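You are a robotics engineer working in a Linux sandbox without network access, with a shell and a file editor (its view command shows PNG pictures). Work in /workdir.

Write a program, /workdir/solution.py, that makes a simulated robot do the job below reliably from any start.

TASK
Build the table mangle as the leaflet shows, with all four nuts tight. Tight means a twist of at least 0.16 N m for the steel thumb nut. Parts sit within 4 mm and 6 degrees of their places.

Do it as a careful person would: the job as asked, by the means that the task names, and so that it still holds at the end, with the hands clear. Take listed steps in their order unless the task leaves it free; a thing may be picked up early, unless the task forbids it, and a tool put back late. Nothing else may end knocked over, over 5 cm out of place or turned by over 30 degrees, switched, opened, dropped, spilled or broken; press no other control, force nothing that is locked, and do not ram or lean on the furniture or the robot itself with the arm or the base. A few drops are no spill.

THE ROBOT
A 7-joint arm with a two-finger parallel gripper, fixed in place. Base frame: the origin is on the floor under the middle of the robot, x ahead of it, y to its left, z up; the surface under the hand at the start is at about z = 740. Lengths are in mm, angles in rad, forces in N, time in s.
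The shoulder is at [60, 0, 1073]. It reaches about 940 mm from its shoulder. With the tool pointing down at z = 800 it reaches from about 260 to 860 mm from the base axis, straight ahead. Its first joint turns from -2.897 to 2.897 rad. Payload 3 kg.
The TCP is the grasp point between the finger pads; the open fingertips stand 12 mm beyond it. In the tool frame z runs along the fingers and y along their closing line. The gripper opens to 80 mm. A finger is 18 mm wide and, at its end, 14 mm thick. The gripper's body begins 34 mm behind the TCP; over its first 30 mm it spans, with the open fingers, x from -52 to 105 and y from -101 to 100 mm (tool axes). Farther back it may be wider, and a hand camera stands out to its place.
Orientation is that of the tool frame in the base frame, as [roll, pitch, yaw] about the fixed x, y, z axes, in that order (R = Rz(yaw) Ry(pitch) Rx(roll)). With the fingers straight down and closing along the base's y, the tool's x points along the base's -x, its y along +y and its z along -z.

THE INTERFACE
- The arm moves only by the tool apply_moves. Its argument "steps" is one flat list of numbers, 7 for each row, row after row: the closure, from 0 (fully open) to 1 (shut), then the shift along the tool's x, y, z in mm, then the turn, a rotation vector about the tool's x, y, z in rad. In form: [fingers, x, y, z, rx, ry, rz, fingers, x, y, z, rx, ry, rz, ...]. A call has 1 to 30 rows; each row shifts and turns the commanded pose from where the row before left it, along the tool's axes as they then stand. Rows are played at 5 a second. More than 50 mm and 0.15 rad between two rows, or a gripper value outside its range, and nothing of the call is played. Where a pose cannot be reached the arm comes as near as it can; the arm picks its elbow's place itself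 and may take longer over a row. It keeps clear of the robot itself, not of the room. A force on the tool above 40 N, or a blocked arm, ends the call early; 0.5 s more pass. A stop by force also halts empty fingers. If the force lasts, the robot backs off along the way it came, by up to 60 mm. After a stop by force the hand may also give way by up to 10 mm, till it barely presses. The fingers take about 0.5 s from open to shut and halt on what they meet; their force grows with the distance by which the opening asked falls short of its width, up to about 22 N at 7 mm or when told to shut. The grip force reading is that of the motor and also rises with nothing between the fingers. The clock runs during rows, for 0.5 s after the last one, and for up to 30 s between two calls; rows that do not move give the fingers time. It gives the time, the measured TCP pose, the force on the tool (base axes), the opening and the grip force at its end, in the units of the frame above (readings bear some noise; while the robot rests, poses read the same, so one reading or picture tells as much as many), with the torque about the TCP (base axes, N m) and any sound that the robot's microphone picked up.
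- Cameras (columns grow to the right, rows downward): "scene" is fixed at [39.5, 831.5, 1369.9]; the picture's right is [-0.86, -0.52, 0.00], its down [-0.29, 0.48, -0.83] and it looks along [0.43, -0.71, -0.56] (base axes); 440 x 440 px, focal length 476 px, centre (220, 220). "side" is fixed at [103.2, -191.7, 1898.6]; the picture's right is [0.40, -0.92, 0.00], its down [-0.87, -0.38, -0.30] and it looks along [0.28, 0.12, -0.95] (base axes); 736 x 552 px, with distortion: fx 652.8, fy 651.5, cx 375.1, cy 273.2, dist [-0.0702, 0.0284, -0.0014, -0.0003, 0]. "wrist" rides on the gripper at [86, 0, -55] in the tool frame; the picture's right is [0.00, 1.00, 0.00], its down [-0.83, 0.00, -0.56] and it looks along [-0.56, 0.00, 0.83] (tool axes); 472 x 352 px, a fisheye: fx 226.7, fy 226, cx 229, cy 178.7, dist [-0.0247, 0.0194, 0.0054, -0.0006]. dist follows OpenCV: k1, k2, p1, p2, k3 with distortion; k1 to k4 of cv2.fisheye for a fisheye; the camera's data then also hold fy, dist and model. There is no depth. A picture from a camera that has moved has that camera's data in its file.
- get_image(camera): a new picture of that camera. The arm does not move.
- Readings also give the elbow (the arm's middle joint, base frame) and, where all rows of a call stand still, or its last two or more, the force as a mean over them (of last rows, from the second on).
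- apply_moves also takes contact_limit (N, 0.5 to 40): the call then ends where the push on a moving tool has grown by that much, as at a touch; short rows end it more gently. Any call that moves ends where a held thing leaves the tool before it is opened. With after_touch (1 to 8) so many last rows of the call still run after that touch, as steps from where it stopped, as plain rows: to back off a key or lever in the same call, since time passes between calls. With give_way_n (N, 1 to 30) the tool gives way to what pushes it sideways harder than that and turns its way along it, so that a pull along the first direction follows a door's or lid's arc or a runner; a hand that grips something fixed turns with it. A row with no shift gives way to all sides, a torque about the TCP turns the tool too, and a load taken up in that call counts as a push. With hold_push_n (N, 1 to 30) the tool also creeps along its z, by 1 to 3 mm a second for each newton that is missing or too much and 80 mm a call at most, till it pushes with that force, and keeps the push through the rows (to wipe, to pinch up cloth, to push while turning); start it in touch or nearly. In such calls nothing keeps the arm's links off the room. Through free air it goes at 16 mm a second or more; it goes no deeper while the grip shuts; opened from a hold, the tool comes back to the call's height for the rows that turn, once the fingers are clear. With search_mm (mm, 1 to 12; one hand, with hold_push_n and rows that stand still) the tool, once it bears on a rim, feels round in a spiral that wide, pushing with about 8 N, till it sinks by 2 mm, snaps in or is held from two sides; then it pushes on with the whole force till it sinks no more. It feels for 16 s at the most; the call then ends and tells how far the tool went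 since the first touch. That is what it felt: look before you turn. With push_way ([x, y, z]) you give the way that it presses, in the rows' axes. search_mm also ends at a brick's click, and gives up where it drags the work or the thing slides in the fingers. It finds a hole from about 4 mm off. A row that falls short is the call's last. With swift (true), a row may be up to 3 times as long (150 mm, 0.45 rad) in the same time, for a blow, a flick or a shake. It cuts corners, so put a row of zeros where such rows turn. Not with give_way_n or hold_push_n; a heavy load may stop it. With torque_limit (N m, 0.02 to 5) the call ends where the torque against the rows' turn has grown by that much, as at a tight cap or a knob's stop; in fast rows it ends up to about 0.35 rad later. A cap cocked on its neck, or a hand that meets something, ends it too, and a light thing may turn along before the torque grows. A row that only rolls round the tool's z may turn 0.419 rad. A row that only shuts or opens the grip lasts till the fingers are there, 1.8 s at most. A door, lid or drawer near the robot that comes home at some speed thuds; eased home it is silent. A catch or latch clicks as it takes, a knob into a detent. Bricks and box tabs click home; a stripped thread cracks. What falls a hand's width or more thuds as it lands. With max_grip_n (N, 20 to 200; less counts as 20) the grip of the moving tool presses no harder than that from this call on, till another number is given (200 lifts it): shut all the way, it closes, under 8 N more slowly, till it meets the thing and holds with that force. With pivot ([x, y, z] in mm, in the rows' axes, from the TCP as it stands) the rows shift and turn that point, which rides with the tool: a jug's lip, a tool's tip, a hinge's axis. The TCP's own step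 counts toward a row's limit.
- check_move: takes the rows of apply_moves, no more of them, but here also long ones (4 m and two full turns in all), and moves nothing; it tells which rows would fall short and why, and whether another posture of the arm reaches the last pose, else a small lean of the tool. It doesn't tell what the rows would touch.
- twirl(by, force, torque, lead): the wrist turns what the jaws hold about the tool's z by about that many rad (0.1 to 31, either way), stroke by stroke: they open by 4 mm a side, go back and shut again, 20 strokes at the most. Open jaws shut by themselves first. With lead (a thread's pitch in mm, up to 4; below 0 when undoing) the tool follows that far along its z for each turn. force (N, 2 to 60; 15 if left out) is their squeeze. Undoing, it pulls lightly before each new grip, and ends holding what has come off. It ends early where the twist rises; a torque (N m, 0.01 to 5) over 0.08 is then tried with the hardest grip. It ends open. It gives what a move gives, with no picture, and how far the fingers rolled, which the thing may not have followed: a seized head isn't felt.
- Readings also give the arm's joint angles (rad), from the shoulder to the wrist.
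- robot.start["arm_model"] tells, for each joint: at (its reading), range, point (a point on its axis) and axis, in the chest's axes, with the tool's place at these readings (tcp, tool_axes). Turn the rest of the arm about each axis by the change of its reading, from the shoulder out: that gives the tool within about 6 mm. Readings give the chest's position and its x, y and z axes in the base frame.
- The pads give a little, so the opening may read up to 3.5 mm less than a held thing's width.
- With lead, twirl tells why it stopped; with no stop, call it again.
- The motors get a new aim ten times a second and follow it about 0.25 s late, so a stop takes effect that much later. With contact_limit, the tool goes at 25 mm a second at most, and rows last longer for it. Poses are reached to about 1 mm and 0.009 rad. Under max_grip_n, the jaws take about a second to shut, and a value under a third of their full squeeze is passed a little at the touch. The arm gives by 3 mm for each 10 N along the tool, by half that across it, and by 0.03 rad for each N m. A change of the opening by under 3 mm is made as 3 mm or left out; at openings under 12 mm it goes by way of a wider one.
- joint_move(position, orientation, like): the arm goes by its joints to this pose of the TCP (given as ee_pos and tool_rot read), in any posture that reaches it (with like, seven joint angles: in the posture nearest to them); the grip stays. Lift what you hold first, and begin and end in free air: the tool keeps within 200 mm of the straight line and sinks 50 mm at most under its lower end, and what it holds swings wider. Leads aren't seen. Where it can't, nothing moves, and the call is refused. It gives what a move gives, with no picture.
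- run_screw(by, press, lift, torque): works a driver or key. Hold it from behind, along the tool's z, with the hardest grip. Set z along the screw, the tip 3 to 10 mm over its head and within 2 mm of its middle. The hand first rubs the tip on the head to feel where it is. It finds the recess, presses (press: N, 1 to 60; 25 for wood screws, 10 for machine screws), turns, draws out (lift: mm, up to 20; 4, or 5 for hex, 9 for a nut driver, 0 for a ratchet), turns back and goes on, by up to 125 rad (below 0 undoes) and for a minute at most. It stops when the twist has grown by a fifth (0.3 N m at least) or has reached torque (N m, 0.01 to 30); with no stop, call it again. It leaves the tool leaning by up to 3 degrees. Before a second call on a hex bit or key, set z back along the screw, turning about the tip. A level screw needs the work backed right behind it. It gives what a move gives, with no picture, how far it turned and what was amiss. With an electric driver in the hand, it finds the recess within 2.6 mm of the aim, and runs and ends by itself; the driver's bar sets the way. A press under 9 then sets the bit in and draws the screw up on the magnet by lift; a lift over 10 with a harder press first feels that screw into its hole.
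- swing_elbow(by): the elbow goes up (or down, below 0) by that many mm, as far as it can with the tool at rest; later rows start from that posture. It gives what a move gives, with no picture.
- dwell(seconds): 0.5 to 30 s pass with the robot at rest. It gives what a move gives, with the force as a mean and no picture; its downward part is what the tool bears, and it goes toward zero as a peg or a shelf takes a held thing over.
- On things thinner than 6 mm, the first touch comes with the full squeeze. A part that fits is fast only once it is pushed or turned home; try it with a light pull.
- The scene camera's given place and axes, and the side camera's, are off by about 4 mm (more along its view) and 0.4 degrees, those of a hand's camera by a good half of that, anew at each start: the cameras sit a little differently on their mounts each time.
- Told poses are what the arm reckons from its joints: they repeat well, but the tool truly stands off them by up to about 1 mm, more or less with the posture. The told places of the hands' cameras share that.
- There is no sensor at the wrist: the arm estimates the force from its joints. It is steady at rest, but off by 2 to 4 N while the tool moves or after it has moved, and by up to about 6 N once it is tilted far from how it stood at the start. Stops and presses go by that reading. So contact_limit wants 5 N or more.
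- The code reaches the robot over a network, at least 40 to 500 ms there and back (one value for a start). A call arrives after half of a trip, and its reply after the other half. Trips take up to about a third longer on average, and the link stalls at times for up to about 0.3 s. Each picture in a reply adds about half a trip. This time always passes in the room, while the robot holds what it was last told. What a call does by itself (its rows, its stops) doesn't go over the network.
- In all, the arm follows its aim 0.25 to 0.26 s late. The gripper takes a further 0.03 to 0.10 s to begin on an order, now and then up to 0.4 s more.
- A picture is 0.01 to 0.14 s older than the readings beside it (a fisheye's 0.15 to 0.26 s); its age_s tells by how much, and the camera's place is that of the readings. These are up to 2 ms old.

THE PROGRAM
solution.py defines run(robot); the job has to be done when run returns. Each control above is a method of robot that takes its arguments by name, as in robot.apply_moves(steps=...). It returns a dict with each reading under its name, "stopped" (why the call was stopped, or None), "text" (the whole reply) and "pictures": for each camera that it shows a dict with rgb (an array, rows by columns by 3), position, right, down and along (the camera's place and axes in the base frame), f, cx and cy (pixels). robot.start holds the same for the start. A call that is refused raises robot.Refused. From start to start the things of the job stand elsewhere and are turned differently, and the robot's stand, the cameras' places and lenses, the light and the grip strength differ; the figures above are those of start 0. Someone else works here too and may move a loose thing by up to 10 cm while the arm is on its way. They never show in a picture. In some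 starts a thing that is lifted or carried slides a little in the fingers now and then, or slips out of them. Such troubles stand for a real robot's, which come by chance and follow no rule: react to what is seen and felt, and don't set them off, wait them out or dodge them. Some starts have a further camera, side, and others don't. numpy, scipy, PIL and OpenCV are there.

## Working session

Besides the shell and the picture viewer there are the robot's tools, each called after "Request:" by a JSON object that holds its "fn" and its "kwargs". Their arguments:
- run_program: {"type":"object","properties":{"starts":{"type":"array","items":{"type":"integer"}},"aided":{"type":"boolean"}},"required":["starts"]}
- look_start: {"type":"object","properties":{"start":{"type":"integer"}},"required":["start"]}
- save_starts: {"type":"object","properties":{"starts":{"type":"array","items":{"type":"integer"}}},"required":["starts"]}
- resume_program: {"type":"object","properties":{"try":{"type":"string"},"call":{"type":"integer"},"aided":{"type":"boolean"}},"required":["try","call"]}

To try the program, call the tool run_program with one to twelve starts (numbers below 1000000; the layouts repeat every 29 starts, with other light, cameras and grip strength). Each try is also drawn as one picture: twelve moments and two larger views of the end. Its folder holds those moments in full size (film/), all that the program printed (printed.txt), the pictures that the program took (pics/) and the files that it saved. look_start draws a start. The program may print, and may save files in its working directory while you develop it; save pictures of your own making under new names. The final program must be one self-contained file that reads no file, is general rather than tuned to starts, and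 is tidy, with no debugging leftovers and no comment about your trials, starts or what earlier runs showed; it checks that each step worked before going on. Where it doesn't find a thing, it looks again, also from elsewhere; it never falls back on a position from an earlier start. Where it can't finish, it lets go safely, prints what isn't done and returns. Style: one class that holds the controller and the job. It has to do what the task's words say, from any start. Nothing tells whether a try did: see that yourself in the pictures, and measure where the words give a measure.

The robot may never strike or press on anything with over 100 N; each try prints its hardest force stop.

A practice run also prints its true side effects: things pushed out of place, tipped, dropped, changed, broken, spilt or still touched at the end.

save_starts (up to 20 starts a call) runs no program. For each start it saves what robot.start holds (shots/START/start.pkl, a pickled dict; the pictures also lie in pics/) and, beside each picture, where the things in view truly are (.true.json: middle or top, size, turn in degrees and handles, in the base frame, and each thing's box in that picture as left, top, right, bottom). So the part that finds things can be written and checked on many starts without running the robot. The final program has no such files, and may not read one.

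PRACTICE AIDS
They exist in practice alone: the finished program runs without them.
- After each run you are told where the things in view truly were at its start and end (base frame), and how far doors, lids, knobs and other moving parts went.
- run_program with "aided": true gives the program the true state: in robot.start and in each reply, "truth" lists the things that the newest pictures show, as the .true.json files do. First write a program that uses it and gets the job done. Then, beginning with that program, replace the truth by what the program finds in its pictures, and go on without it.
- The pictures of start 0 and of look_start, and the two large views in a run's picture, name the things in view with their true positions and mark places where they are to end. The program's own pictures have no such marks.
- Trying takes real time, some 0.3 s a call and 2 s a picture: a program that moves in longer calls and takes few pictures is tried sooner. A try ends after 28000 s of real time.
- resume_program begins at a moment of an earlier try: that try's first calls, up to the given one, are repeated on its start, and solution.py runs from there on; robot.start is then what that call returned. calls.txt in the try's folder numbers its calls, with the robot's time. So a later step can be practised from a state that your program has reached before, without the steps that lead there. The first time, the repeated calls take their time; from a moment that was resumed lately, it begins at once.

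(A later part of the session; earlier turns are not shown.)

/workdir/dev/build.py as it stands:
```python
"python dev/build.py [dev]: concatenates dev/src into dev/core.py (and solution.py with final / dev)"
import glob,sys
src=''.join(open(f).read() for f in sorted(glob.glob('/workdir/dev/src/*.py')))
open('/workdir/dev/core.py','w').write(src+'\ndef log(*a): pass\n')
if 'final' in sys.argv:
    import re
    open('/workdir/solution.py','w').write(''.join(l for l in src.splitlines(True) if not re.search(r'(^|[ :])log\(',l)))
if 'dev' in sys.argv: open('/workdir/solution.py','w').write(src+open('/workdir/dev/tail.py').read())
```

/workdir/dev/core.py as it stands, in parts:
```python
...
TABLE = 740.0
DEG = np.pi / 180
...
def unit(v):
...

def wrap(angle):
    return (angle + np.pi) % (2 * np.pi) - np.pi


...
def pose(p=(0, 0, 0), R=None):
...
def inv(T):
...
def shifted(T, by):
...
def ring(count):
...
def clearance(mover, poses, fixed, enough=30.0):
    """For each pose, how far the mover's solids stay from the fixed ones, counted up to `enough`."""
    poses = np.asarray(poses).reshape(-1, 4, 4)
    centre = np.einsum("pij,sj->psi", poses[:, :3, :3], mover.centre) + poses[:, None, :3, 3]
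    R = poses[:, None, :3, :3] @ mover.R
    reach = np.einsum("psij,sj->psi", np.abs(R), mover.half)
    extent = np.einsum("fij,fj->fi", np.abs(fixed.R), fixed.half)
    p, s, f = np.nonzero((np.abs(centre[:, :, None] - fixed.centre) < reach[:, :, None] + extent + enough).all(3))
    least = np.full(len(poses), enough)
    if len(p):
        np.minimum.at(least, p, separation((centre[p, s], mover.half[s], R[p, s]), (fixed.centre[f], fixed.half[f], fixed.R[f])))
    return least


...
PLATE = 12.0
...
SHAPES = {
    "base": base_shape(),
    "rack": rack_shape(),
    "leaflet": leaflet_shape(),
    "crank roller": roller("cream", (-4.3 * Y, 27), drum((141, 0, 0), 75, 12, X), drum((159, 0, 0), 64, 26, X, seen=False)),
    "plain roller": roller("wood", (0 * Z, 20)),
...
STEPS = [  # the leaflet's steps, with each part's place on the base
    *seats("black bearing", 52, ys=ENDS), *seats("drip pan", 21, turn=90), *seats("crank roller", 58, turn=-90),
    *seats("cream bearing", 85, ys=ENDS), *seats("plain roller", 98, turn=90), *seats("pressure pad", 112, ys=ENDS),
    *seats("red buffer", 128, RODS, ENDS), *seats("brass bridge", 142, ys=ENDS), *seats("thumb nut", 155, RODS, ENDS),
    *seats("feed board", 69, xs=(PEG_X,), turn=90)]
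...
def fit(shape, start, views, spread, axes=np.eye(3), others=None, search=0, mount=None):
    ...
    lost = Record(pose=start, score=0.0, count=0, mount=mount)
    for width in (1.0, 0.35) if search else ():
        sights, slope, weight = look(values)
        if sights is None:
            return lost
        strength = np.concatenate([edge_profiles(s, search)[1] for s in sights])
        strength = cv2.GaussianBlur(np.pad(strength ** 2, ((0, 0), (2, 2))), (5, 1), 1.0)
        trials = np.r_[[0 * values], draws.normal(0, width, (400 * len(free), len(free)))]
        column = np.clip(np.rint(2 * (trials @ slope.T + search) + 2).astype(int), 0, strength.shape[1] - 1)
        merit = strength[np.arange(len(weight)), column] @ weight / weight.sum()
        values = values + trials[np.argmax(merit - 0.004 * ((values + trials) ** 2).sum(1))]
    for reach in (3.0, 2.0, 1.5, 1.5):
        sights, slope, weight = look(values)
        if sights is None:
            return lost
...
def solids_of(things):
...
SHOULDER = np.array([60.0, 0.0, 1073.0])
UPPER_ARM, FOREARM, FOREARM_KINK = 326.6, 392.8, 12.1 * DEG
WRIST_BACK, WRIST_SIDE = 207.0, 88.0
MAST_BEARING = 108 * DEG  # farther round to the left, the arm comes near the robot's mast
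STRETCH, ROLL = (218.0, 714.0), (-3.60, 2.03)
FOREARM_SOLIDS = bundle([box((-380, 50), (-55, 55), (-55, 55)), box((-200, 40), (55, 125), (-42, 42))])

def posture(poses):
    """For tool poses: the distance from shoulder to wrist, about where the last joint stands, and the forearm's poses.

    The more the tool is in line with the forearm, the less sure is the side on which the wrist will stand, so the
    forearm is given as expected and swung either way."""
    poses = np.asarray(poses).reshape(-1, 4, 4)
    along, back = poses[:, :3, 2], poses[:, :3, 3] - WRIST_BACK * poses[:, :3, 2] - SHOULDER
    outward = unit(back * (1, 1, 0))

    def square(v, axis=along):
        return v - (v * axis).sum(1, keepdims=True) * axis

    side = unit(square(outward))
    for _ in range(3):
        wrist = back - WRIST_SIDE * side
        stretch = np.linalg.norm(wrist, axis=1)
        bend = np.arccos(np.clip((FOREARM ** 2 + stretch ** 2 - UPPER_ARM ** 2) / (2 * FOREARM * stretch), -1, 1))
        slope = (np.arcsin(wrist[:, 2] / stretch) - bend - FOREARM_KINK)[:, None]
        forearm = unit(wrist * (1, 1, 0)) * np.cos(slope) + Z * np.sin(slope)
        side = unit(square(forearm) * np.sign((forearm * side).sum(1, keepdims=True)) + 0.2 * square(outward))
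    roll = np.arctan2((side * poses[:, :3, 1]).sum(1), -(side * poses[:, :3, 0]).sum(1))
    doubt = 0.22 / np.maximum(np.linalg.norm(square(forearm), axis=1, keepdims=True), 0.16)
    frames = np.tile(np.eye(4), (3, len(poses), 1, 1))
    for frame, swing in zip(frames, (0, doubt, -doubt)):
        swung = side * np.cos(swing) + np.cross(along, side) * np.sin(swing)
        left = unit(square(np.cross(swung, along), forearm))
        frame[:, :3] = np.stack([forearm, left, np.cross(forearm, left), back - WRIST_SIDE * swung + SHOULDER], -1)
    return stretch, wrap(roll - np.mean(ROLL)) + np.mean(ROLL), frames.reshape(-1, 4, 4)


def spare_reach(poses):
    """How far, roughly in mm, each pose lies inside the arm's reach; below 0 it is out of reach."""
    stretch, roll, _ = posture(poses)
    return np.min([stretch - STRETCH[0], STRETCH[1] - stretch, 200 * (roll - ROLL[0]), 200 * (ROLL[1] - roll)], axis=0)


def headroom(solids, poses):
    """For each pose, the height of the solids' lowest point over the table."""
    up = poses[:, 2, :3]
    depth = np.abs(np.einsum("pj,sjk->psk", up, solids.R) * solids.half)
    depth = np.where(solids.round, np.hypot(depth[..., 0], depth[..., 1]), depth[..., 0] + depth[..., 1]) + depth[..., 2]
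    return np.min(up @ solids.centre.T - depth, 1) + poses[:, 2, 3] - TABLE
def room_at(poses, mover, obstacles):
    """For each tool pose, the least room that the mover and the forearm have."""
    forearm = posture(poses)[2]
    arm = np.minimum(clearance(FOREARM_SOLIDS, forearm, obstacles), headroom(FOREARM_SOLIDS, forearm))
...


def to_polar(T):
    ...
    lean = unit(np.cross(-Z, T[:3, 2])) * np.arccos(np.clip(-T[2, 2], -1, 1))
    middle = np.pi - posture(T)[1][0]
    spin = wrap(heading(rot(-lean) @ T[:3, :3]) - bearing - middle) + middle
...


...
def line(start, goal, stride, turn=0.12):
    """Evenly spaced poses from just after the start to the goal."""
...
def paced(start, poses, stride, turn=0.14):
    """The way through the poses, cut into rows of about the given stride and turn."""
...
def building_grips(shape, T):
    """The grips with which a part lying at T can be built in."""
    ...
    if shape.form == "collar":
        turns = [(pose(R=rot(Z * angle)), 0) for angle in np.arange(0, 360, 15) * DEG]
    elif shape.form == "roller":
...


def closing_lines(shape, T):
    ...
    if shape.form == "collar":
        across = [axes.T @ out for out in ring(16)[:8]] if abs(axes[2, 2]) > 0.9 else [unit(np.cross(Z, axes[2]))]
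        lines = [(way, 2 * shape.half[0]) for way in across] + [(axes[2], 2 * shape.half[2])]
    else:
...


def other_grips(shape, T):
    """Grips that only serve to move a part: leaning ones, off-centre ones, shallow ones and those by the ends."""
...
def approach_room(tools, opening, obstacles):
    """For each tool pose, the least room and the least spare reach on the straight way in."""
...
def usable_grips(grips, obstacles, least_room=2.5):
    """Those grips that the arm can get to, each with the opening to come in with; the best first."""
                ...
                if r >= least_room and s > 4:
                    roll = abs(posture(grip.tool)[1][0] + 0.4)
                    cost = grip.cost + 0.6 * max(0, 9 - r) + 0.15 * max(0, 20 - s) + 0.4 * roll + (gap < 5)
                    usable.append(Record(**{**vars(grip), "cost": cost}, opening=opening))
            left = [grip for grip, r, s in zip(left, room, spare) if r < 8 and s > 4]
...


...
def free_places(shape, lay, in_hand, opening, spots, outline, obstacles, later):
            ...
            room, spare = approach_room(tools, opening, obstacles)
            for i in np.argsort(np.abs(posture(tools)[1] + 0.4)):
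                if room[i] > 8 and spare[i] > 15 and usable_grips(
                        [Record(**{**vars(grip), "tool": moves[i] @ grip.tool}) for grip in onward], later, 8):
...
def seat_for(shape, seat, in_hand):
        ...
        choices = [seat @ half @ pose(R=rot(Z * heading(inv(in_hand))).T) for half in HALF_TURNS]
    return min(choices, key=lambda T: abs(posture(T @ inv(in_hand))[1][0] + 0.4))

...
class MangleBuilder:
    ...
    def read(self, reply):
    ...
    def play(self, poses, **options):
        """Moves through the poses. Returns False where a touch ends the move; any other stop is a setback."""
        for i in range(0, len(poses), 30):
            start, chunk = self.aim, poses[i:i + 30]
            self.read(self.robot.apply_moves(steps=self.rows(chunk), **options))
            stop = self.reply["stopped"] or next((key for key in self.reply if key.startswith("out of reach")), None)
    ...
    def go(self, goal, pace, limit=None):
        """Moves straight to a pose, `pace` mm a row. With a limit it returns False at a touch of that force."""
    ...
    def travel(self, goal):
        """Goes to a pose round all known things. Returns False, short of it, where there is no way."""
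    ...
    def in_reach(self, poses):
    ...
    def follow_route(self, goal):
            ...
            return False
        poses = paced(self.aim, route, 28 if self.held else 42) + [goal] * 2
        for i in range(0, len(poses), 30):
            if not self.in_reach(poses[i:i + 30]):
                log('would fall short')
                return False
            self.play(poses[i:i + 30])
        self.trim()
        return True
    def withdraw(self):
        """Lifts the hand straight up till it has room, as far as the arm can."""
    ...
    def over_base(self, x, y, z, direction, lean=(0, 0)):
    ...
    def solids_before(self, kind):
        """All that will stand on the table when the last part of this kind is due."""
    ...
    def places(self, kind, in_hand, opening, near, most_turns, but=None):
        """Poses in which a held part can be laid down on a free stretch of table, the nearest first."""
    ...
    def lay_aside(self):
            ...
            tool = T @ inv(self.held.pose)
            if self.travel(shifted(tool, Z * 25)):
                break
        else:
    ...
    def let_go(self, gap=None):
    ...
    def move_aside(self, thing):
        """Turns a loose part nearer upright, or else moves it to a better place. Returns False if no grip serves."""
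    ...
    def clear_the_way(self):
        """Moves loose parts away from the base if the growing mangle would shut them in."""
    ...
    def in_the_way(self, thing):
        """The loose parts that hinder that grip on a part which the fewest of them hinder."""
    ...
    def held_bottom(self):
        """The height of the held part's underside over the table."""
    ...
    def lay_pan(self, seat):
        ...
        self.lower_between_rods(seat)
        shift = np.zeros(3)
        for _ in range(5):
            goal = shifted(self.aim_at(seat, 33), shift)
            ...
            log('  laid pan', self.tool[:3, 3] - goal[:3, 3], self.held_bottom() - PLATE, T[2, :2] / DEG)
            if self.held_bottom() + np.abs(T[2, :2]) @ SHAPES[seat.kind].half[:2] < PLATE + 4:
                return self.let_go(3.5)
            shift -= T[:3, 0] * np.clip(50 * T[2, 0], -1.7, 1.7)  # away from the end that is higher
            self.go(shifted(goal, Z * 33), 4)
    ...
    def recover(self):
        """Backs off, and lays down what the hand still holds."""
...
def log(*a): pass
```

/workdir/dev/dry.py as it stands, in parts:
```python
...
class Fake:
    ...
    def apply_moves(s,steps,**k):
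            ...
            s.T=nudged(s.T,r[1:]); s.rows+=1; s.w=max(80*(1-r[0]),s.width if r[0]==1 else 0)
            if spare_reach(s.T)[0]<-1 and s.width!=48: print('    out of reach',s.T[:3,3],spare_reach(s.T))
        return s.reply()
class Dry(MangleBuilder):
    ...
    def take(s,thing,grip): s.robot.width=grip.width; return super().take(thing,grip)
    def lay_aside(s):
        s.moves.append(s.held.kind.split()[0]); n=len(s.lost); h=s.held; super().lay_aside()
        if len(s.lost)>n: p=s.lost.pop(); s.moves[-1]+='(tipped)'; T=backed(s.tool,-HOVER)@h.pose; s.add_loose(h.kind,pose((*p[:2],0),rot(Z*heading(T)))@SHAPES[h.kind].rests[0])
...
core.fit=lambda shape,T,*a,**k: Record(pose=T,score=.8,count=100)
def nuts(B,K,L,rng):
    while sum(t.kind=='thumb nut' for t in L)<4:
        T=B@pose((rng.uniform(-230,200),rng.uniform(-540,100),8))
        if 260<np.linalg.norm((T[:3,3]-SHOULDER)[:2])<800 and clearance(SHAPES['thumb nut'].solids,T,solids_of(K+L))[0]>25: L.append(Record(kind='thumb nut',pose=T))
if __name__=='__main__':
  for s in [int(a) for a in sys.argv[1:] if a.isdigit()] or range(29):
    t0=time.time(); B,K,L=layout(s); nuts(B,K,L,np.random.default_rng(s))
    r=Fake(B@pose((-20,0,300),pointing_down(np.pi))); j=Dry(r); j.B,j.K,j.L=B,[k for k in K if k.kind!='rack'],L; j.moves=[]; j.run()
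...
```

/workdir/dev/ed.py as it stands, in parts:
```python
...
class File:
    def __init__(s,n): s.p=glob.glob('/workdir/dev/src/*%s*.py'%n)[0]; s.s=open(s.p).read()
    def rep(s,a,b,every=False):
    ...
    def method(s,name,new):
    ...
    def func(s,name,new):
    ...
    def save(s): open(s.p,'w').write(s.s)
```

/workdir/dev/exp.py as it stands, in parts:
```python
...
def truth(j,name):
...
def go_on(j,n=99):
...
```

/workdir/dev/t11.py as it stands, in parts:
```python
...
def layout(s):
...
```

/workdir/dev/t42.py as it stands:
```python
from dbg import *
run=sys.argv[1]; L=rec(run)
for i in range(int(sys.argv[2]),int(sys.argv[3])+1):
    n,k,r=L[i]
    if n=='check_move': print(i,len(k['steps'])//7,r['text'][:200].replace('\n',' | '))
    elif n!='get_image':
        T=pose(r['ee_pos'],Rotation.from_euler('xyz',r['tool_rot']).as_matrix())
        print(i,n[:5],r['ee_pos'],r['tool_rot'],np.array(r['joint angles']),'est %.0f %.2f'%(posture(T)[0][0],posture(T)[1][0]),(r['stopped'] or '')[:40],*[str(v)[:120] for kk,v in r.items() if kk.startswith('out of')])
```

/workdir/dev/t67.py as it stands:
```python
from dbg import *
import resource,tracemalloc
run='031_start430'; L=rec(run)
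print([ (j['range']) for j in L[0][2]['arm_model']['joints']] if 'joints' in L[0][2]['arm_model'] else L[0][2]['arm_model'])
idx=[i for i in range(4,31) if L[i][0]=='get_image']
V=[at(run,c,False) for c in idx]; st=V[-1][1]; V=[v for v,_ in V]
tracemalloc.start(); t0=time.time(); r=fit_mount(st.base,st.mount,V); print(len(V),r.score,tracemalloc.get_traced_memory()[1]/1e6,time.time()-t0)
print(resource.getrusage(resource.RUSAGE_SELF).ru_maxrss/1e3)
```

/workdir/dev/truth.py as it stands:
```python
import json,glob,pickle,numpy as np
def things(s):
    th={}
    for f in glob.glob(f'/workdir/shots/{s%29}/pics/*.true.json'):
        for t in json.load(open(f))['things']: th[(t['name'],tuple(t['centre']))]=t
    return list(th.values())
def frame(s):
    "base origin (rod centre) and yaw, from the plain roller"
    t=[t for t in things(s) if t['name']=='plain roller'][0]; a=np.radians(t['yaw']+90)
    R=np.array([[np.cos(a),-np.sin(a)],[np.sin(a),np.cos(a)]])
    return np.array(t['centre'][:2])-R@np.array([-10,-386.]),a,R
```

```bash
cd /workdir; cat > dev/e31.py <<'EOF'
import sys; sys.path.insert(0,'/workdir/dev')
from ed import File
f=File('c_vision')
f.rep("""        column = np.clip(np.rint(2 * (trials @ slope.T + search) + 2).astype(int), 0, strength.shape[1] - 1)
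        merit = strength[np.arange(len(weight)), column] @ weight / weight.sum()
""","""        columns = (np.clip(2 * (some @ slope.T + search) + 2.5, 0, strength.shape[1] - 1).astype(int) for some in batches(trials, 200))
        merit = np.concatenate([strength[np.arange(len(weight)), column] @ weight / weight.sum() for column in columns])
""")
f.save()
f=File('a_geometry')
f.rep("""def wrap(angle):""","""def batches(items, size):
    return [items[i:i + size] for i in range(0, len(items), size)]


def wrap(angle):""")
f.rep("""    poses = np.asarray(poses).reshape(-1, 4, 4)
    centre = np.einsum("pij,sj->psi\"""","""    poses = np.asarray(poses).reshape(-1, 4, 4)
    if len(poses) > 300:
        return np.concatenate([clearance(mover, some, fixed, enough) for some in batches(poses, 300)])
    centre = np.einsum("pij,sj->psi\"""")
f.save()
f=File('e_arm')
f.rep("STRETCH, ROLL = (218.0, 714.0), (-3.60, 2.03)","STRETCH, ROLL, LEAST_PITCH = (218.0, 714.0), (-3.60, 2.03), -0.45")
f.func('posture','''def posture(poses):
    """For tool poses: the stretch from shoulder to wrist, about where the last two joints stand, and the forearm's poses.

    The more the tool is in line with the forearm, the less sure is the side on which the wrist will stand, so the
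    forearm is given as expected and swung either way."""
    poses = np.asarray(poses).reshape(-1, 4, 4)
    along, back = poses[:, :3, 2], poses[:, :3, 3] - WRIST_BACK * poses[:, :3, 2] - SHOULDER
    outward = unit(back * (1, 1, 0))

    def square(v, axis=along):
        return v - (v * axis).sum(1, keepdims=True) * axis

    side = unit(square(outward))
    for _ in range(3):
        wrist = back - WRIST_SIDE * side
        stretch = np.linalg.norm(wrist, axis=1)
        bend = np.arccos(np.clip((FOREARM ** 2 + stretch ** 2 - UPPER_ARM ** 2) / (2 * FOREARM * stretch), -1, 1))
        slope = (np.arcsin(wrist[:, 2] / stretch) - bend - FOREARM_KINK)[:, None]
        forearm = unit(wrist * (1, 1, 0)) * np.cos(slope) + Z * np.sin(slope)
        side = unit(square(forearm) * np.sign((forearm * side).sum(1, keepdims=True)) + 0.2 * square(outward))
    roll = np.arctan2((side * poses[:, :3, 1]).sum(1), -(side * poses[:, :3, 0]).sum(1))
    doubt = 0.22 / np.maximum(np.linalg.norm(square(forearm), axis=1, keepdims=True), 0.16)
    frames = np.tile(np.eye(4), (3, len(poses), 1, 1))
    for frame, swing in zip(frames, (0, doubt, -doubt)):
        swung = side * np.cos(swing) + np.cross(along, side) * np.sin(swing)
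        left = unit(square(np.cross(swung, along), forearm))
        frame[:, :3] = np.stack([forearm, left, np.cross(forearm, left), back - WRIST_SIDE * swung + SHOULDER], -1)
    return Record(stretch=stretch, pitch=np.arctan2((forearm * side).sum(1), (forearm * along).sum(1)),
                  roll=wrap(roll - np.mean(ROLL)) + np.mean(ROLL), forearm=frames.reshape(-1, 4, 4))
''')
f.func('spare_reach','''def spare_reach(poses):
    """How far, roughly in mm, each pose lies inside the arm's reach; below 0 it is out of reach."""
    arm = posture(poses)
    return np.min([arm.stretch - STRETCH[0], STRETCH[1] - arm.stretch,
                   200 * (arm.roll - ROLL[0]), 200 * (ROLL[1] - arm.roll), 100 * (arm.pitch - LEAST_PITCH)], axis=0)


def twist(poses):
    """How far each pose takes the last joint from where it is at ease."""
    return np.abs(posture(poses).roll + 0.4)
''')
f.rep("forearm = posture(poses)[2]","forearm = posture(poses).forearm")
f.rep("middle = np.pi - posture(T)[1][0]","middle = np.pi - posture(T).roll[0]")
f.save()
f=File('f_grips')
f.rep("""                    roll = abs(posture(grip.tool)[1][0] + 0.4)
                    cost = grip.cost + 0.6 * max(0, 9 - r) + 0.15 * max(0, 20 - s) + 0.4 * roll + (gap < 5)
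""","""                    cost = grip.cost + 0.6 * max(0, 9 - r) + 0.15 * max(0, 20 - s) + 0.4 * twist(grip.tool)[0] + (gap < 5)
""")
f.rep("np.argsort(np.abs(posture(tools)[1] + 0.4))","np.argsort(twist(tools))")
f.rep("room[i] > 8 and spare[i] > 15 and","room[i] > 8 and spare[i] > 30 and")
f.rep("abs(posture(T @ inv(in_hand))[1][0] + 0.4)","twist(T @ inv(in_hand))[0]")
f.rep("for out in ring(16)[:8]]","for out in ring(48)[:24]]")
f.rep("np.arange(0, 360, 15) * DEG]","np.arange(0, 360, 7.5) * DEG]")
f.save()
f=File('g_job')
f.rep("""            if self.travel(shifted(tool, Z * 25)):
""","""            if self.travel(shifted(tool, Z * 25)) and self.in_reach(line(self.aim, tool, 5)):
""")
f.rep("""            if self.held_bottom() + np.abs(T[2, :2]) @ SHAPES[seat.kind].half[:2] < PLATE + 4:
                return self.let_go(3.5)
""","""            fully_down = self.tool[2, 3] - TABLE < seat.pose[2, 3] + shape.grip[2] + 1.3  # never so if the pan slid in the fingers
            if fully_down or self.held_bottom() + np.abs(T[2, :2]) @ shape.half[:2] < PLATE + 4:
                return self.let_go(3.5)
""")
f.rep("""        shift = np.zeros(3)
        for _ in range(5):""","""        shape, shift = SHAPES[seat.kind], np.zeros(3)
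        for _ in range(5):""")
f.rep("""        for i in range(0, len(poses), 30):
            start, chunk = self.aim, poses[i:i + 30]
""","""        for chunk in batches(poses, 30):
            start = self.aim
""")
f.rep("""        poses = paced(self.aim, route, 28 if self.held else 42) + [goal] * 2
        for i in range(0, len(poses), 30):
            if not self.in_reach(poses[i:i + 30]):
                log('would fall short')
                return False
            self.play(poses[i:i + 30])
""","""        for chunk in batches(paced(self.aim, route, 28 if self.held else 42) + [goal] * 2, 30):
            if not self.in_reach(chunk):
                log('would fall short')
                return False
            self.play(chunk)
""")
f.save()
EOF
python dev/e31.py; grep -n "posture(" dev/src/*.py dev/t42.py dev/dry.py; python dev/t67.py | tail -2
```

```text
dev/src/e_arm.py:13:def posture(poses):
dev/src/e_arm.py:46:    arm = posture(poses)
dev/src/e_arm.py:53:    return np.abs(posture(poses).roll + 0.4)
dev/src/e_arm.py:66:    forearm = posture(poses).forearm
dev/src/e_arm.py:76:    middle = np.pi - posture(T).roll[0]
dev/t42.py:8:        print(i,n[:5],r['ee_pos'],r['tool_rot'],np.array(r['joint angles']),'est %.0f %.2f'%(posture(T)[0][0],posture(T)[1][0]),(r['stopped'] or '')[:40],*[str(v)[:120] for kk,v in r.items() if kk.startswith('out of')])
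8 0.7354647589659744 19.874038 7.566778898239136
153.172
```

```bash
cd /workdir; sed -i "s/(posture(T)\[0\]\[0\],posture(T)\[1\]\[0\])/(posture(T).stretch[0],posture(T).roll[0])/" dev/t42.py; cat dev/t11.py | head -30; cat > dev/t73.py <<'EOF'
from dbg import *
from t11 import layout
sh=SHAPES['thumb nut']
for s in map(int,sys.argv[1:]):
    B,K,L=layout(s); crank,plain=[next(t for t in L if t.kind==k) for k in ('crank roller','plain roller')]
    K=[k for k in K if k.kind!='rack']+[Record(kind='rack',pose=crank.pose)]
    built=lambda n:[Record(kind=x.kind,pose=B@x.pose) for x in STEPS[:n]]
    stages=[solids_of(K+[crank,plain]),solids_of(K+built(4)+[plain]),solids_of(K+built(7))]
    print(s,'r %.0f'%np.linalg.norm((B[:3,3]-SHOULDER)[:2]),'side %.0f'%(inv(B)@np.r_[SHOULDER,1])[1])
    for y in (-176,-186,-196,-206):
        row=''
        for x in range(-60,61,8):
            T=B@pose((x,y,8)); G=other_grips(sh,T); c='..'
            for i,ob in enumerate(stages):
                U=usable_grips(G,ob)
                if U: c='%s%d'%('abc'[i],min(9,len(U))); break
            row+=c+' '
        print(y,row,flush=True)
EOF
(python dev/t73.py 24 19 > /tmp/a.txt & sleep 2; python dev/t73.py 28 7 > /tmp/b.txt; wait); cat /tmp/a.txt /tmp/b.txt
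```

```text
from dbg import *
def layout(s):
    B=true_base(s); K=[Record(kind='base',pose=B),Record(kind='rack',pose=B@pose((-10,-276,44))),Record(kind='leaflet',pose=B@pose((215,0,0)))]
    L=[Record(kind=t['name'],pose=tpose(t)) for t in TR.things(s)]
    for t in L:
        if t.kind=='crank roller': t.pose=K[1].pose.copy()
    return B,K,L
if __name__=='__main__':
  for s in range(29):
    t0=time.time(); B,K,L=layout(s); out=''
    for st in STEPS:
        c=[t for t in L if t.kind==st.kind]; sh=SHAPES[st.kind]
        if c:
            opts=[(usable_grips(building_grips(sh,t.pose),solids_of(K+[u for u in L if u is not t])),t) for t in c]
            ok=[o for o in opts if o[0]]
            if ok: t=min(ok,key=lambda o:o[0][0].cost)[1]
            else:
                t=c[0]; g=usable_grips(other_grips(sh,t.pose),solids_of(K+[u for u in L if u is not t])); p=(inv(B)@t.pose)[:2,3]
                out+=' %s r%.0f (%.0f,%.0f):%s'%(st.kind.split()[0],np.linalg.norm((t.pose[:3,3]-SHOULDER)[:2]),*p,'%d lean%.0f w%d'%(len(g),np.degrees(np.arccos(min(1,-g[0].tool[2,2]))),g[0].width) if g else 'NONE')
            L=[u for u in L if u is not t]
        K.append(Record(kind=st.kind,pose=B@st.pose))
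    print(s,out,'%.1fs'%(time.time()-t0))
24 r 437 side 50
-176 a9 a9 a9 a7 a6 a8 a6 a4 a4 a6 a7 a3 a3 a4 a6 a6 
-186 a9 a7 a5 a8 a4 a3 a2 a2 a2 a2 .. b4 b4 b9 b9 b9 
-196 a9 a8 a8 a6 a6 a4 b4 a2 a2 b2 b2 .. .. b9 b9 b9 
-206 a4 a6 a4 a2 a2 b7 b5 b4 b5 b4 .. b2 b2 b5 b9 b9 
19 r 618 side -142
-176 a9 a9 a9 a7 a6 a8 a6 a4 a4 a6 a7 a5 a7 a4 a4 a2 
-186 a9 a7 a5 a8 a4 a3 a2 a2 a2 a2 a2 a4 a4 b4 b9 b9 
-196 a9 a8 a8 a6 a6 a4 b4 a2 a2 a2 a6 a2 a2 b7 b9 b9 
-206 a6 a6 a6 a4 a6 a2 a2 a2 a4 a2 a2 a6 a4 b2 b9 b9 
28 r 553 side 43
-176 a9 a9 a9 a7 a6 a8 a6 a4 a4 a6 a7 a3 a2 a4 a6 a6 
-186 a9 a7 a5 a8 a4 a3 a2 a2 a2 a2 a2 b4 b4 b4 b9 b9 
-196 a9 a8 a8 a6 a6 a4 b4 a2 a2 a2 b2 .. .. b7 b9 b9 
-206 a6 a6 a6 a4 a6 a2 a2 a2 a4 b4 .. b2 b2 b2 b9 b9 
7 r 602 side 8
-176 a9 a9 a9 a7 a6 a8 a6 a4 a4 a6 a7 a3 a2 a4 a6 a6 
-186 a9 a7 a5 a8 a4 a3 a2 a2 a2 a2 a2 .. .. b2 b2 b9 
-196 a9 a8 a8 a6 a6 a4 b4 a2 a2 a2 b2 .. .. b2 b8 b9 
-206 a6 a6 a6 a4 a6 a2 a2 a2 a4 a2 .. b2 b2 b2 b4 b9 
```

```bash
cd /workdir; sed 's/^sh=SHAPES/core.LEANS=(0,8,-8,15,-15,21,-21,27,-27,32,-32,37,-37,42,-42,46,-46,53,-53,60,-60)\nsh=SHAPES/; s/range(-60,61,8)/range(4,53,4)/' dev/t73.py > dev/t74.py; (python dev/t74.py 24 > /tmp/a.txt & sleep 2; python dev/t74.py 7 > /tmp/b.txt; wait); cat /tmp/a.txt /tmp/b.txt
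```

```text
24 r 437 side 50
-176 a8 a8 a8 a6 a9 a5 a7 a9 a3 a2 a4 a4 a6 
-186 a4 a4 a4 a4 a2 a6 a4 b2 b6 b9 b9 b9 b9 
-196 a2 b6 b6 b4 b6 b2 .. .. .. b9 b9 b9 b9 
-206 b7 b8 b9 b6 b2 b2 b2 .. b2 b6 b9 b9 b9 
7 r 602 side 8
-176 a8 a8 a8 a6 a8 a5 a7 a4 a2 a2 a4 a4 a6 
-186 a8 a8 a4 a9 a6 a4 .. .. .. .. b2 b2 a2 
-196 a9 a9 a9 a9 a9 b2 .. .. .. b6 b9 b9 b9 
-206 a9 a9 a9 a9 b2 b2 b2 .. b2 b4 b2 b8 b9 
```

```bash
cd /workdir; cat > dev/e32.py <<'EOF'
import sys; sys.path.insert(0,'/workdir/dev')
from ed import File
f=File('g_job')
f.rep('''    def lay_aside(self):
        """Lays the held part down where it is easy to take up again."""
        kind, shape = self.held.kind, SHAPES[self.held.kind]
        for T in itertools.islice(self.places(kind, self.held.pose, self.held.opening, self.tool[:3, 3], 2), 0, 45, 3):
''','''    def lay_aside(self, near):
        """Lays the held part down near a point, where it is easy to take up again."""
        kind, shape = self.held.kind, SHAPES[self.held.kind]
        for T in itertools.islice(self.places(kind, self.held.pose, self.held.opening, near, 2), 0, 45, 3):
''')
f.rep('''    def move_aside(self, thing):
''','''    def move_aside(self, thing, by=0):
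''')
f.rep('''                    self.lay_aside()
                    return True
''','''                    self.lay_aside(thing.pose[:3, 3] + by)
                    return True
''')
f.rep('''            self.lay_aside()

    def persist''','''            self.lay_aside(self.tool[:3, 3])

    def persist''')
f.method('clear_the_way','''    def clear_the_way(self):
        """Moves loose parts away from the base if the growing mangle would shut them in."""
        for thing in [thing for thing in self.loose if not thing.checked]:
            shape, later = SHAPES[thing.kind], self.solids_before(thing.kind)
            if usable_grips(building_grips(shape, thing.pose), later, 5):
                thing.checked = True
            elif any(other is thing for other in self.loose):
                grips = usable_grips(other_grips(shape, thing.pose), later, 5)
                thing.checked = any(grip.cost < 7 for grip in grips)
                log('CLEAR', thing.kind, len(grips), thing.checked)
                if not thing.checked and not self.move_aside(thing) and not grips and self.make_room(thing):
                    self.move_aside(thing)
''')
f.method('in_the_way','''    def make_room(self, thing):
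        """Moves a loose part away that hinders the grip on this one. Returns whether it did."""
        shape, others = SHAPES[thing.kind], [other for other in self.loose if other is not thing]
        grips = usable_grips(building_grips(shape, thing.pose) + other_grips(shape, thing.pose), solids_of(self.fixed))
        hindering = [[other for other in others if approach_room(grip.tool[None], grip.opening, solids_of([other]))[0][0] < 3]
                     for grip in grips[:12]]
        return any(self.move_aside(other, 100 * unit(other.pose[:3, 3] - thing.pose[:3, 3]))
                   for other in min(filter(None, hindering), key=len, default=[]))
''')
f.rep('''            if not (any(self.move_aside(thing) for thing in things)
                    or any(self.move_aside(other) for thing in things for other in self.in_the_way(thing))):
''','''            if not (any(map(self.move_aside, things)) or any(map(self.make_room, things))):
''')
f.save()
EOF
python dev/e32.py
python - <<'EOF'
s=open('/workdir/dev/dry.py').read()
s=s.replace("def lay_aside(s):","def lay_aside(s,near):").replace("super().lay_aside()","super().lay_aside(near)")
s=s.replace("""def nuts(B,K,L,rng):
""","""def nuts(B,K,L,rng):
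    if 'pocket' in sys.argv:
        T=B@pose((rng.uniform(24,40),rng.uniform(-200,-184),8))
        if clearance(SHAPES['thumb nut'].solids,T,solids_of(K+L))[0]>14: L.append(Record(kind='thumb nut',pose=T))
""").replace("solids_of(K+L))[0]>25:","solids_of(K+L))[0]>14:").replace("np.random.default_rng(s))","np.random.default_rng(s+int(os.environ.get('SEED',0))))")
open('/workdir/dev/dry.py','w').write(s)
EOF
(timeout 560 python dev/dry.py pocket 0 2 4 6 8 10 12 > /tmp/a.txt 2>&1 & sleep 2; timeout 560 python dev/dry.py pocket 1 3 5 7 9 11 13 > /tmp/b.txt 2>&1; wait); cat /tmp/a.txt /tmp/b.txt | cut -c1-200
```

```text
0 left 0 ['feed', 'crank', 'thumb', 'black', 'drip', 'thumb'] rows 3140 calls 404 48s
2 left 0 ['pressure', 'crank', 'thumb', 'cream'] rows 3040 calls 382 27s
4 left 0 ['feed', 'crank', 'thumb', 'black', 'cream', 'pressure', 'thumb'] rows 3191 calls 413 41s
6 left 0 ['black', 'cream', 'crank(tipped)', 'thumb', 'pressure', 'brass', 'thumb'] rows 3255 calls 412 135s
8 left 0 ['brass', 'thumb', 'pressure', 'feed'] rows 2974 calls 377 41s
10 left 0 ['crank', 'thumb', 'pressure', 'red', 'red', 'red', 'thumb'] rows 3110 calls 411 53s
12 left 0 ['thumb', 'black', 'pressure'] rows 2873 calls 365 26s
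1 left 0 ['feed', 'drip', 'thumb', 'cream', 'red', 'red', 'thumb'] rows 3182 calls 413 59s
3 left 0 ['crank', 'thumb', 'red', 'thumb'] rows 2982 calls 378 38s
5 left 0 ['drip', 'crank', 'thumb', 'cream', 'pressure'] rows 3050 calls 390 52s
7 left 0 ['drip', 'black', 'crank(tipped)', 'thumb', 'thumb', 'cream', 'pressure', 'brass'] rows 3245 calls 424 101s
9 left 0 ['brass', 'crank', 'thumb', 'black', 'pressure', 'red', 'thumb'] rows 3241 calls 416 96s
11 left 0 ['crank', 'thumb', 'black', 'drip'] rows 3081 calls 380 36s
13 left 0 ['brass', 'thumb', 'red', 'thumb'] rows 3071 calls 381 49s
```

```bash
cd /workdir; cat > dev/x_c.py <<'EOF'
def experiment(j):
    for kind in ('crank roller','plain roller'):
        t=next(t for t in j.loose if t.kind==kind)
        log('moved',j.persist(j.move_aside,t,-100*j.base[:3,1])); log('TRUTH',truth(j,kind))
    go_on(j,7)
EOF
python dev/exp.py 024_start331 54 dev/x_c.py
```

```text
(no output)
```

Request:
{"fn": "resume_program", "kwargs": {"try": "024_start331", "call": 54, "aided": true}}

```text
start 331: the program ran to its end; ended at 492 s after 246 calls; force stops 0; side effects: none; picture: runs/032_start331/film.png
truly, at the start (base frame, mm): black bearing middle [525.0, 327.0, 752.0], turned -119.0 degrees; black bearing middle [598.0, 603.0, 752.0], turned -67.0 degrees; cream bearing middle [549.0, 522.0, 760.0], turned 82.0 degrees; cream bearing middle [349.0, 465.0, 760.0], turned -6.0 degrees; pressure pad middle [675.0, 293.0, 747.0], turned 168.0 degrees; pressure pad middle [668.0, 169.0, 747.0], turned -44.0 degrees; brass bridge middle [337.0, 357.0, 745.0], turned 171.0 degrees; brass bridge middle [690.0, 377.0, 745.0], turned -116.0 degrees; red buffer middle [340.0, 555.0, 749.0],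 turned -109.0 degrees; red buffer middle [513.0, 392.0, 749.0], turned 84.0 degrees; red buffer middle [484.0, 585.0, 749.0], turned 31.0 degrees; red buffer middle [675.0, 457.0, 749.0], turned 12.0 degrees; crank roller middle [556.0, -176.0, 784.0], turned -90.0 degrees; plain roller middle [534.0, -286.0, 784.0], turned -90.0 degrees; drip pan middle [363.0, 210.0, 749.0], turned 96.0 degrees; feed board middle [377.0, 57.0, 747.0], turned 180.0 degrees
truly, at the end (base frame, mm): black bearing middle [544.0, 210.0, 792.0], turned 90.0 degrees; black bearing middle [544.0, -11.0, 792.0], turned -90.0 degrees; cream bearing middle [544.0, -10.0, 825.0], turned 90.0 degrees; cream bearing middle [545.0, 210.0, 825.0], turned -90.0 degrees; pressure pad middle [675.0, 293.0, 747.0], turned 168.0 degrees; pressure pad middle [668.0, 169.0, 747.0], turned -44.0 degrees; brass bridge middle [337.0, 357.0, 745.0], turned 171.0 degrees; brass bridge middle [690.0, 377.0, 745.0], turned -116.0 degrees; red buffer middle [340.0, 555.0, 749.0], turned -109.0 degrees; red buffer middle [513.0, 392.0, 749.0], turned 84.0 degrees; red buffer middle [484.0, 585.0, 749.0], turned 31.0 degrees; red buffer middle [675.0, 457.0, 749.0], turned 12.0 degrees; crank roller middle [544.0, 78.0, 798.0], turned -180.0 degrees; plain roller middle [544.0, 102.0, 838.0], turned 0.0 degrees; drip pan middle [545.0, 99.0, 761.0], turned 90.0 degrees; feed board middle [377.0, 57.0, 747.0], turned 180.0 degrees
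calls | 246 | real 351 cpu 21 | [246] Done
```

```bash
cd /workdir; dev/lg.sh 032_start331 | grep -v -E " (hold|base|slid) " | cut -c1-150
```

```text
[2] TAKE crank roller [-10.8 -276. 44.8] w 40.0 54 lean 0 cost 0.0
[7] hover 0.94 0.69 [-0.5 0.6 -0.6]
[17] LAY crank roller [110. -200. 37.9] [0. 0. 1.]
[22] moved True
[23] TRUTH [(array([111.2, -180.3, 29.4]), 85, np.float64(-1.2))]
[23] TAKE plain roller [-10.9 -385.9 44.5] w 40.0 54 lean 0 cost 0.1
[27] hover 0.98 0.73 [-0.5 0.6 -0.4]
[35] LAY plain roller [-170. -240. 20.4] [0. 0. 1.]
[39] moved True
[40] TRUTH [(array([-169. , -240.4, 20.4]), 90, np.float64(-150.2))]
[40] STEP 0 black bearing clock 123.3
[40] TAKE black bearing [-17.5 227.3 12.5] w 24.0 38 lean 0 cost 2.4
[47] hover 1.22 0.88 [-0.8 -0.2 -0.1]
[57] let go at 23.84291018293618
[65] seat 0.68 first 0.68 rest 0.33 n103 [0.9 -0.4 0.6] 0.8 deg match 0.9
[65] STEP 1 black bearing clock 172.1
[65] TAKE black bearing [55.6 503.2 12.5] w 24.0 38 lean 0 cost 4.1
[70] hover 1.22 0.90 [0.9 -0.1 -0.2]
[78] LAY black bearing [70. 360. 12.4] [0. 0. 1.]
[82] TAKE black bearing [70. 360. 12.4] w 24.0 38 lean 0 cost 0.0
[86] hover 1.22 0.88 [0.5 -0.1 -0. ]
[98] let go at 23.675606576170708
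[106] seat 0.70 first 0.70 rest 0.40 n104 [0.4 -0.1 0.9] 1.4 deg match 0.7
[106] STEP 2 drip pan clock 241.0
[106] TAKE drip pan [-179.7 110.5 9.4] w 60.0 74 lean 0 cost 0.3
[111] hover 0.89 0.63 [-1.1 -0.1 0.2]
[128] laid pan [0.9 -0.1 1. ] 0.735025608786259 [-0.4 0.1]
[134] seat 0.73 first 0.73 rest 0.71 n77 [1.1 -0.8 0.7] 0.2 deg match 0.0
[134] STEP 3 crank roller clock 293.2
[134] TAKE crank roller [110. -200. 27.4] w 40.0 54 lean 4 cost 0.6
[139] hover 1.12 0.79 [0.1 -1.2 0.9]
[157] laid at 0.0 [0.5 0.4 1. ]
[163] seat 0.79 first 0.79 rest 0.78 n239 [0.1 -0.3 1.2] 0.1 deg match 0.7
[163] STEP 4 cream bearing clock 346.8
[163] TAKE cream bearing [-193.4 365.3 20.5] w 24.0 38 lean 0 cost 0.0
[168] hover 1.03 0.83 [-0.2 0.2 0.2]
[182] let go at 0.0
[190] seat 0.86 first 0.86 rest 0.33 n107 [0.4 -0.3 0.9] 0.1 deg match 0.5
[190] STEP 5 cream bearing clock 394.2
[190] TAKE cream bearing [6.7 422.3 20.8] w 24.0 38 lean 0 cost 0.5
[194] unwound [0.3 -0.2 0. 2.3 -0. 1. 0. ] [-0.1 0.1 -0. ] None
[198] hover 1.08 0.87 [0.5 -0.2 -0. ]
[212] let go at 18.0
[220] seat 0.79 first 0.79 rest 0.35 n107 [-0.8 -0.7 0.2] 0.2 deg match 0.4
[220] STEP 6 plain roller clock 445.9
[220] TAKE plain roller [-170. -240. 20.4] w 40.0 54 lean 0 cost 0.4
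[225] hover 1.21 0.86 [0.3 -0.2 0.6]
[240] laid at 0.0 [0. 0.7 0.9]
[246] seat 0.76 first 0.76 rest 0.77 n189 [0.1 1.2 1.5] 0.6 deg match 0.7
[246] Done
```

View /workdir/runs/032_start331/film.png

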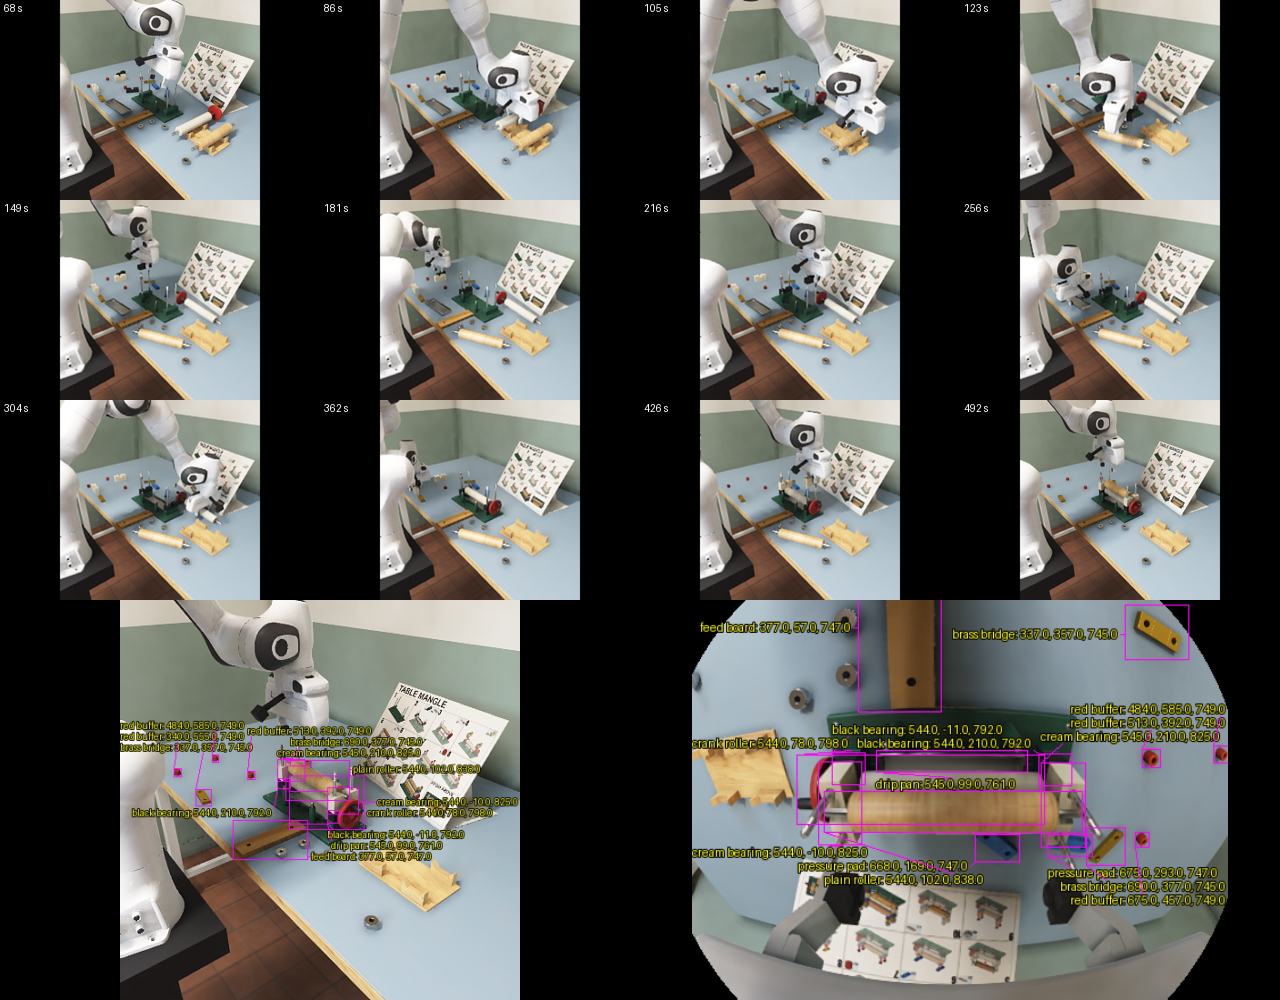

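```bash
cd /workdir; cat > dev/e33.py <<'EOF'
import sys; sys.path.insert(0,'/workdir/dev')
from ed import File
f=File('g_job')
f.rep('''        with suppress(Setback, self.robot.Refused):
            self.recover()
            self.travel(self.over_base(-120, 0, 300, 180))
''','''        for action in (self.recover, self.put_down, self.stand_clear):
            with suppress(Setback, self.robot.Refused):
                action()
''')
f.rep('''    def persist(self, action''','''    def put_down(self):
        """The last resort for a held part: it is lowered till it rests on something, and let go."""
        if self.held:
            with suppress(Setback):
                self.go(shifted(self.aim, -Z * self.held_bottom()), 2, 8)
        if self.held:
            self.let_go()
            self.withdraw()

    def stand_clear(self):
        if self.base is not None:
            self.travel(self.over_base(-120, 0, 300, 180))

    def persist(self, action''')
f.save()
EOF
python dev/e33.py; python dev/build.py dev; rm -rf runs/01[4-9]_*/pics runs/02[0-2]_*/pics
```

```text
(no output)
```

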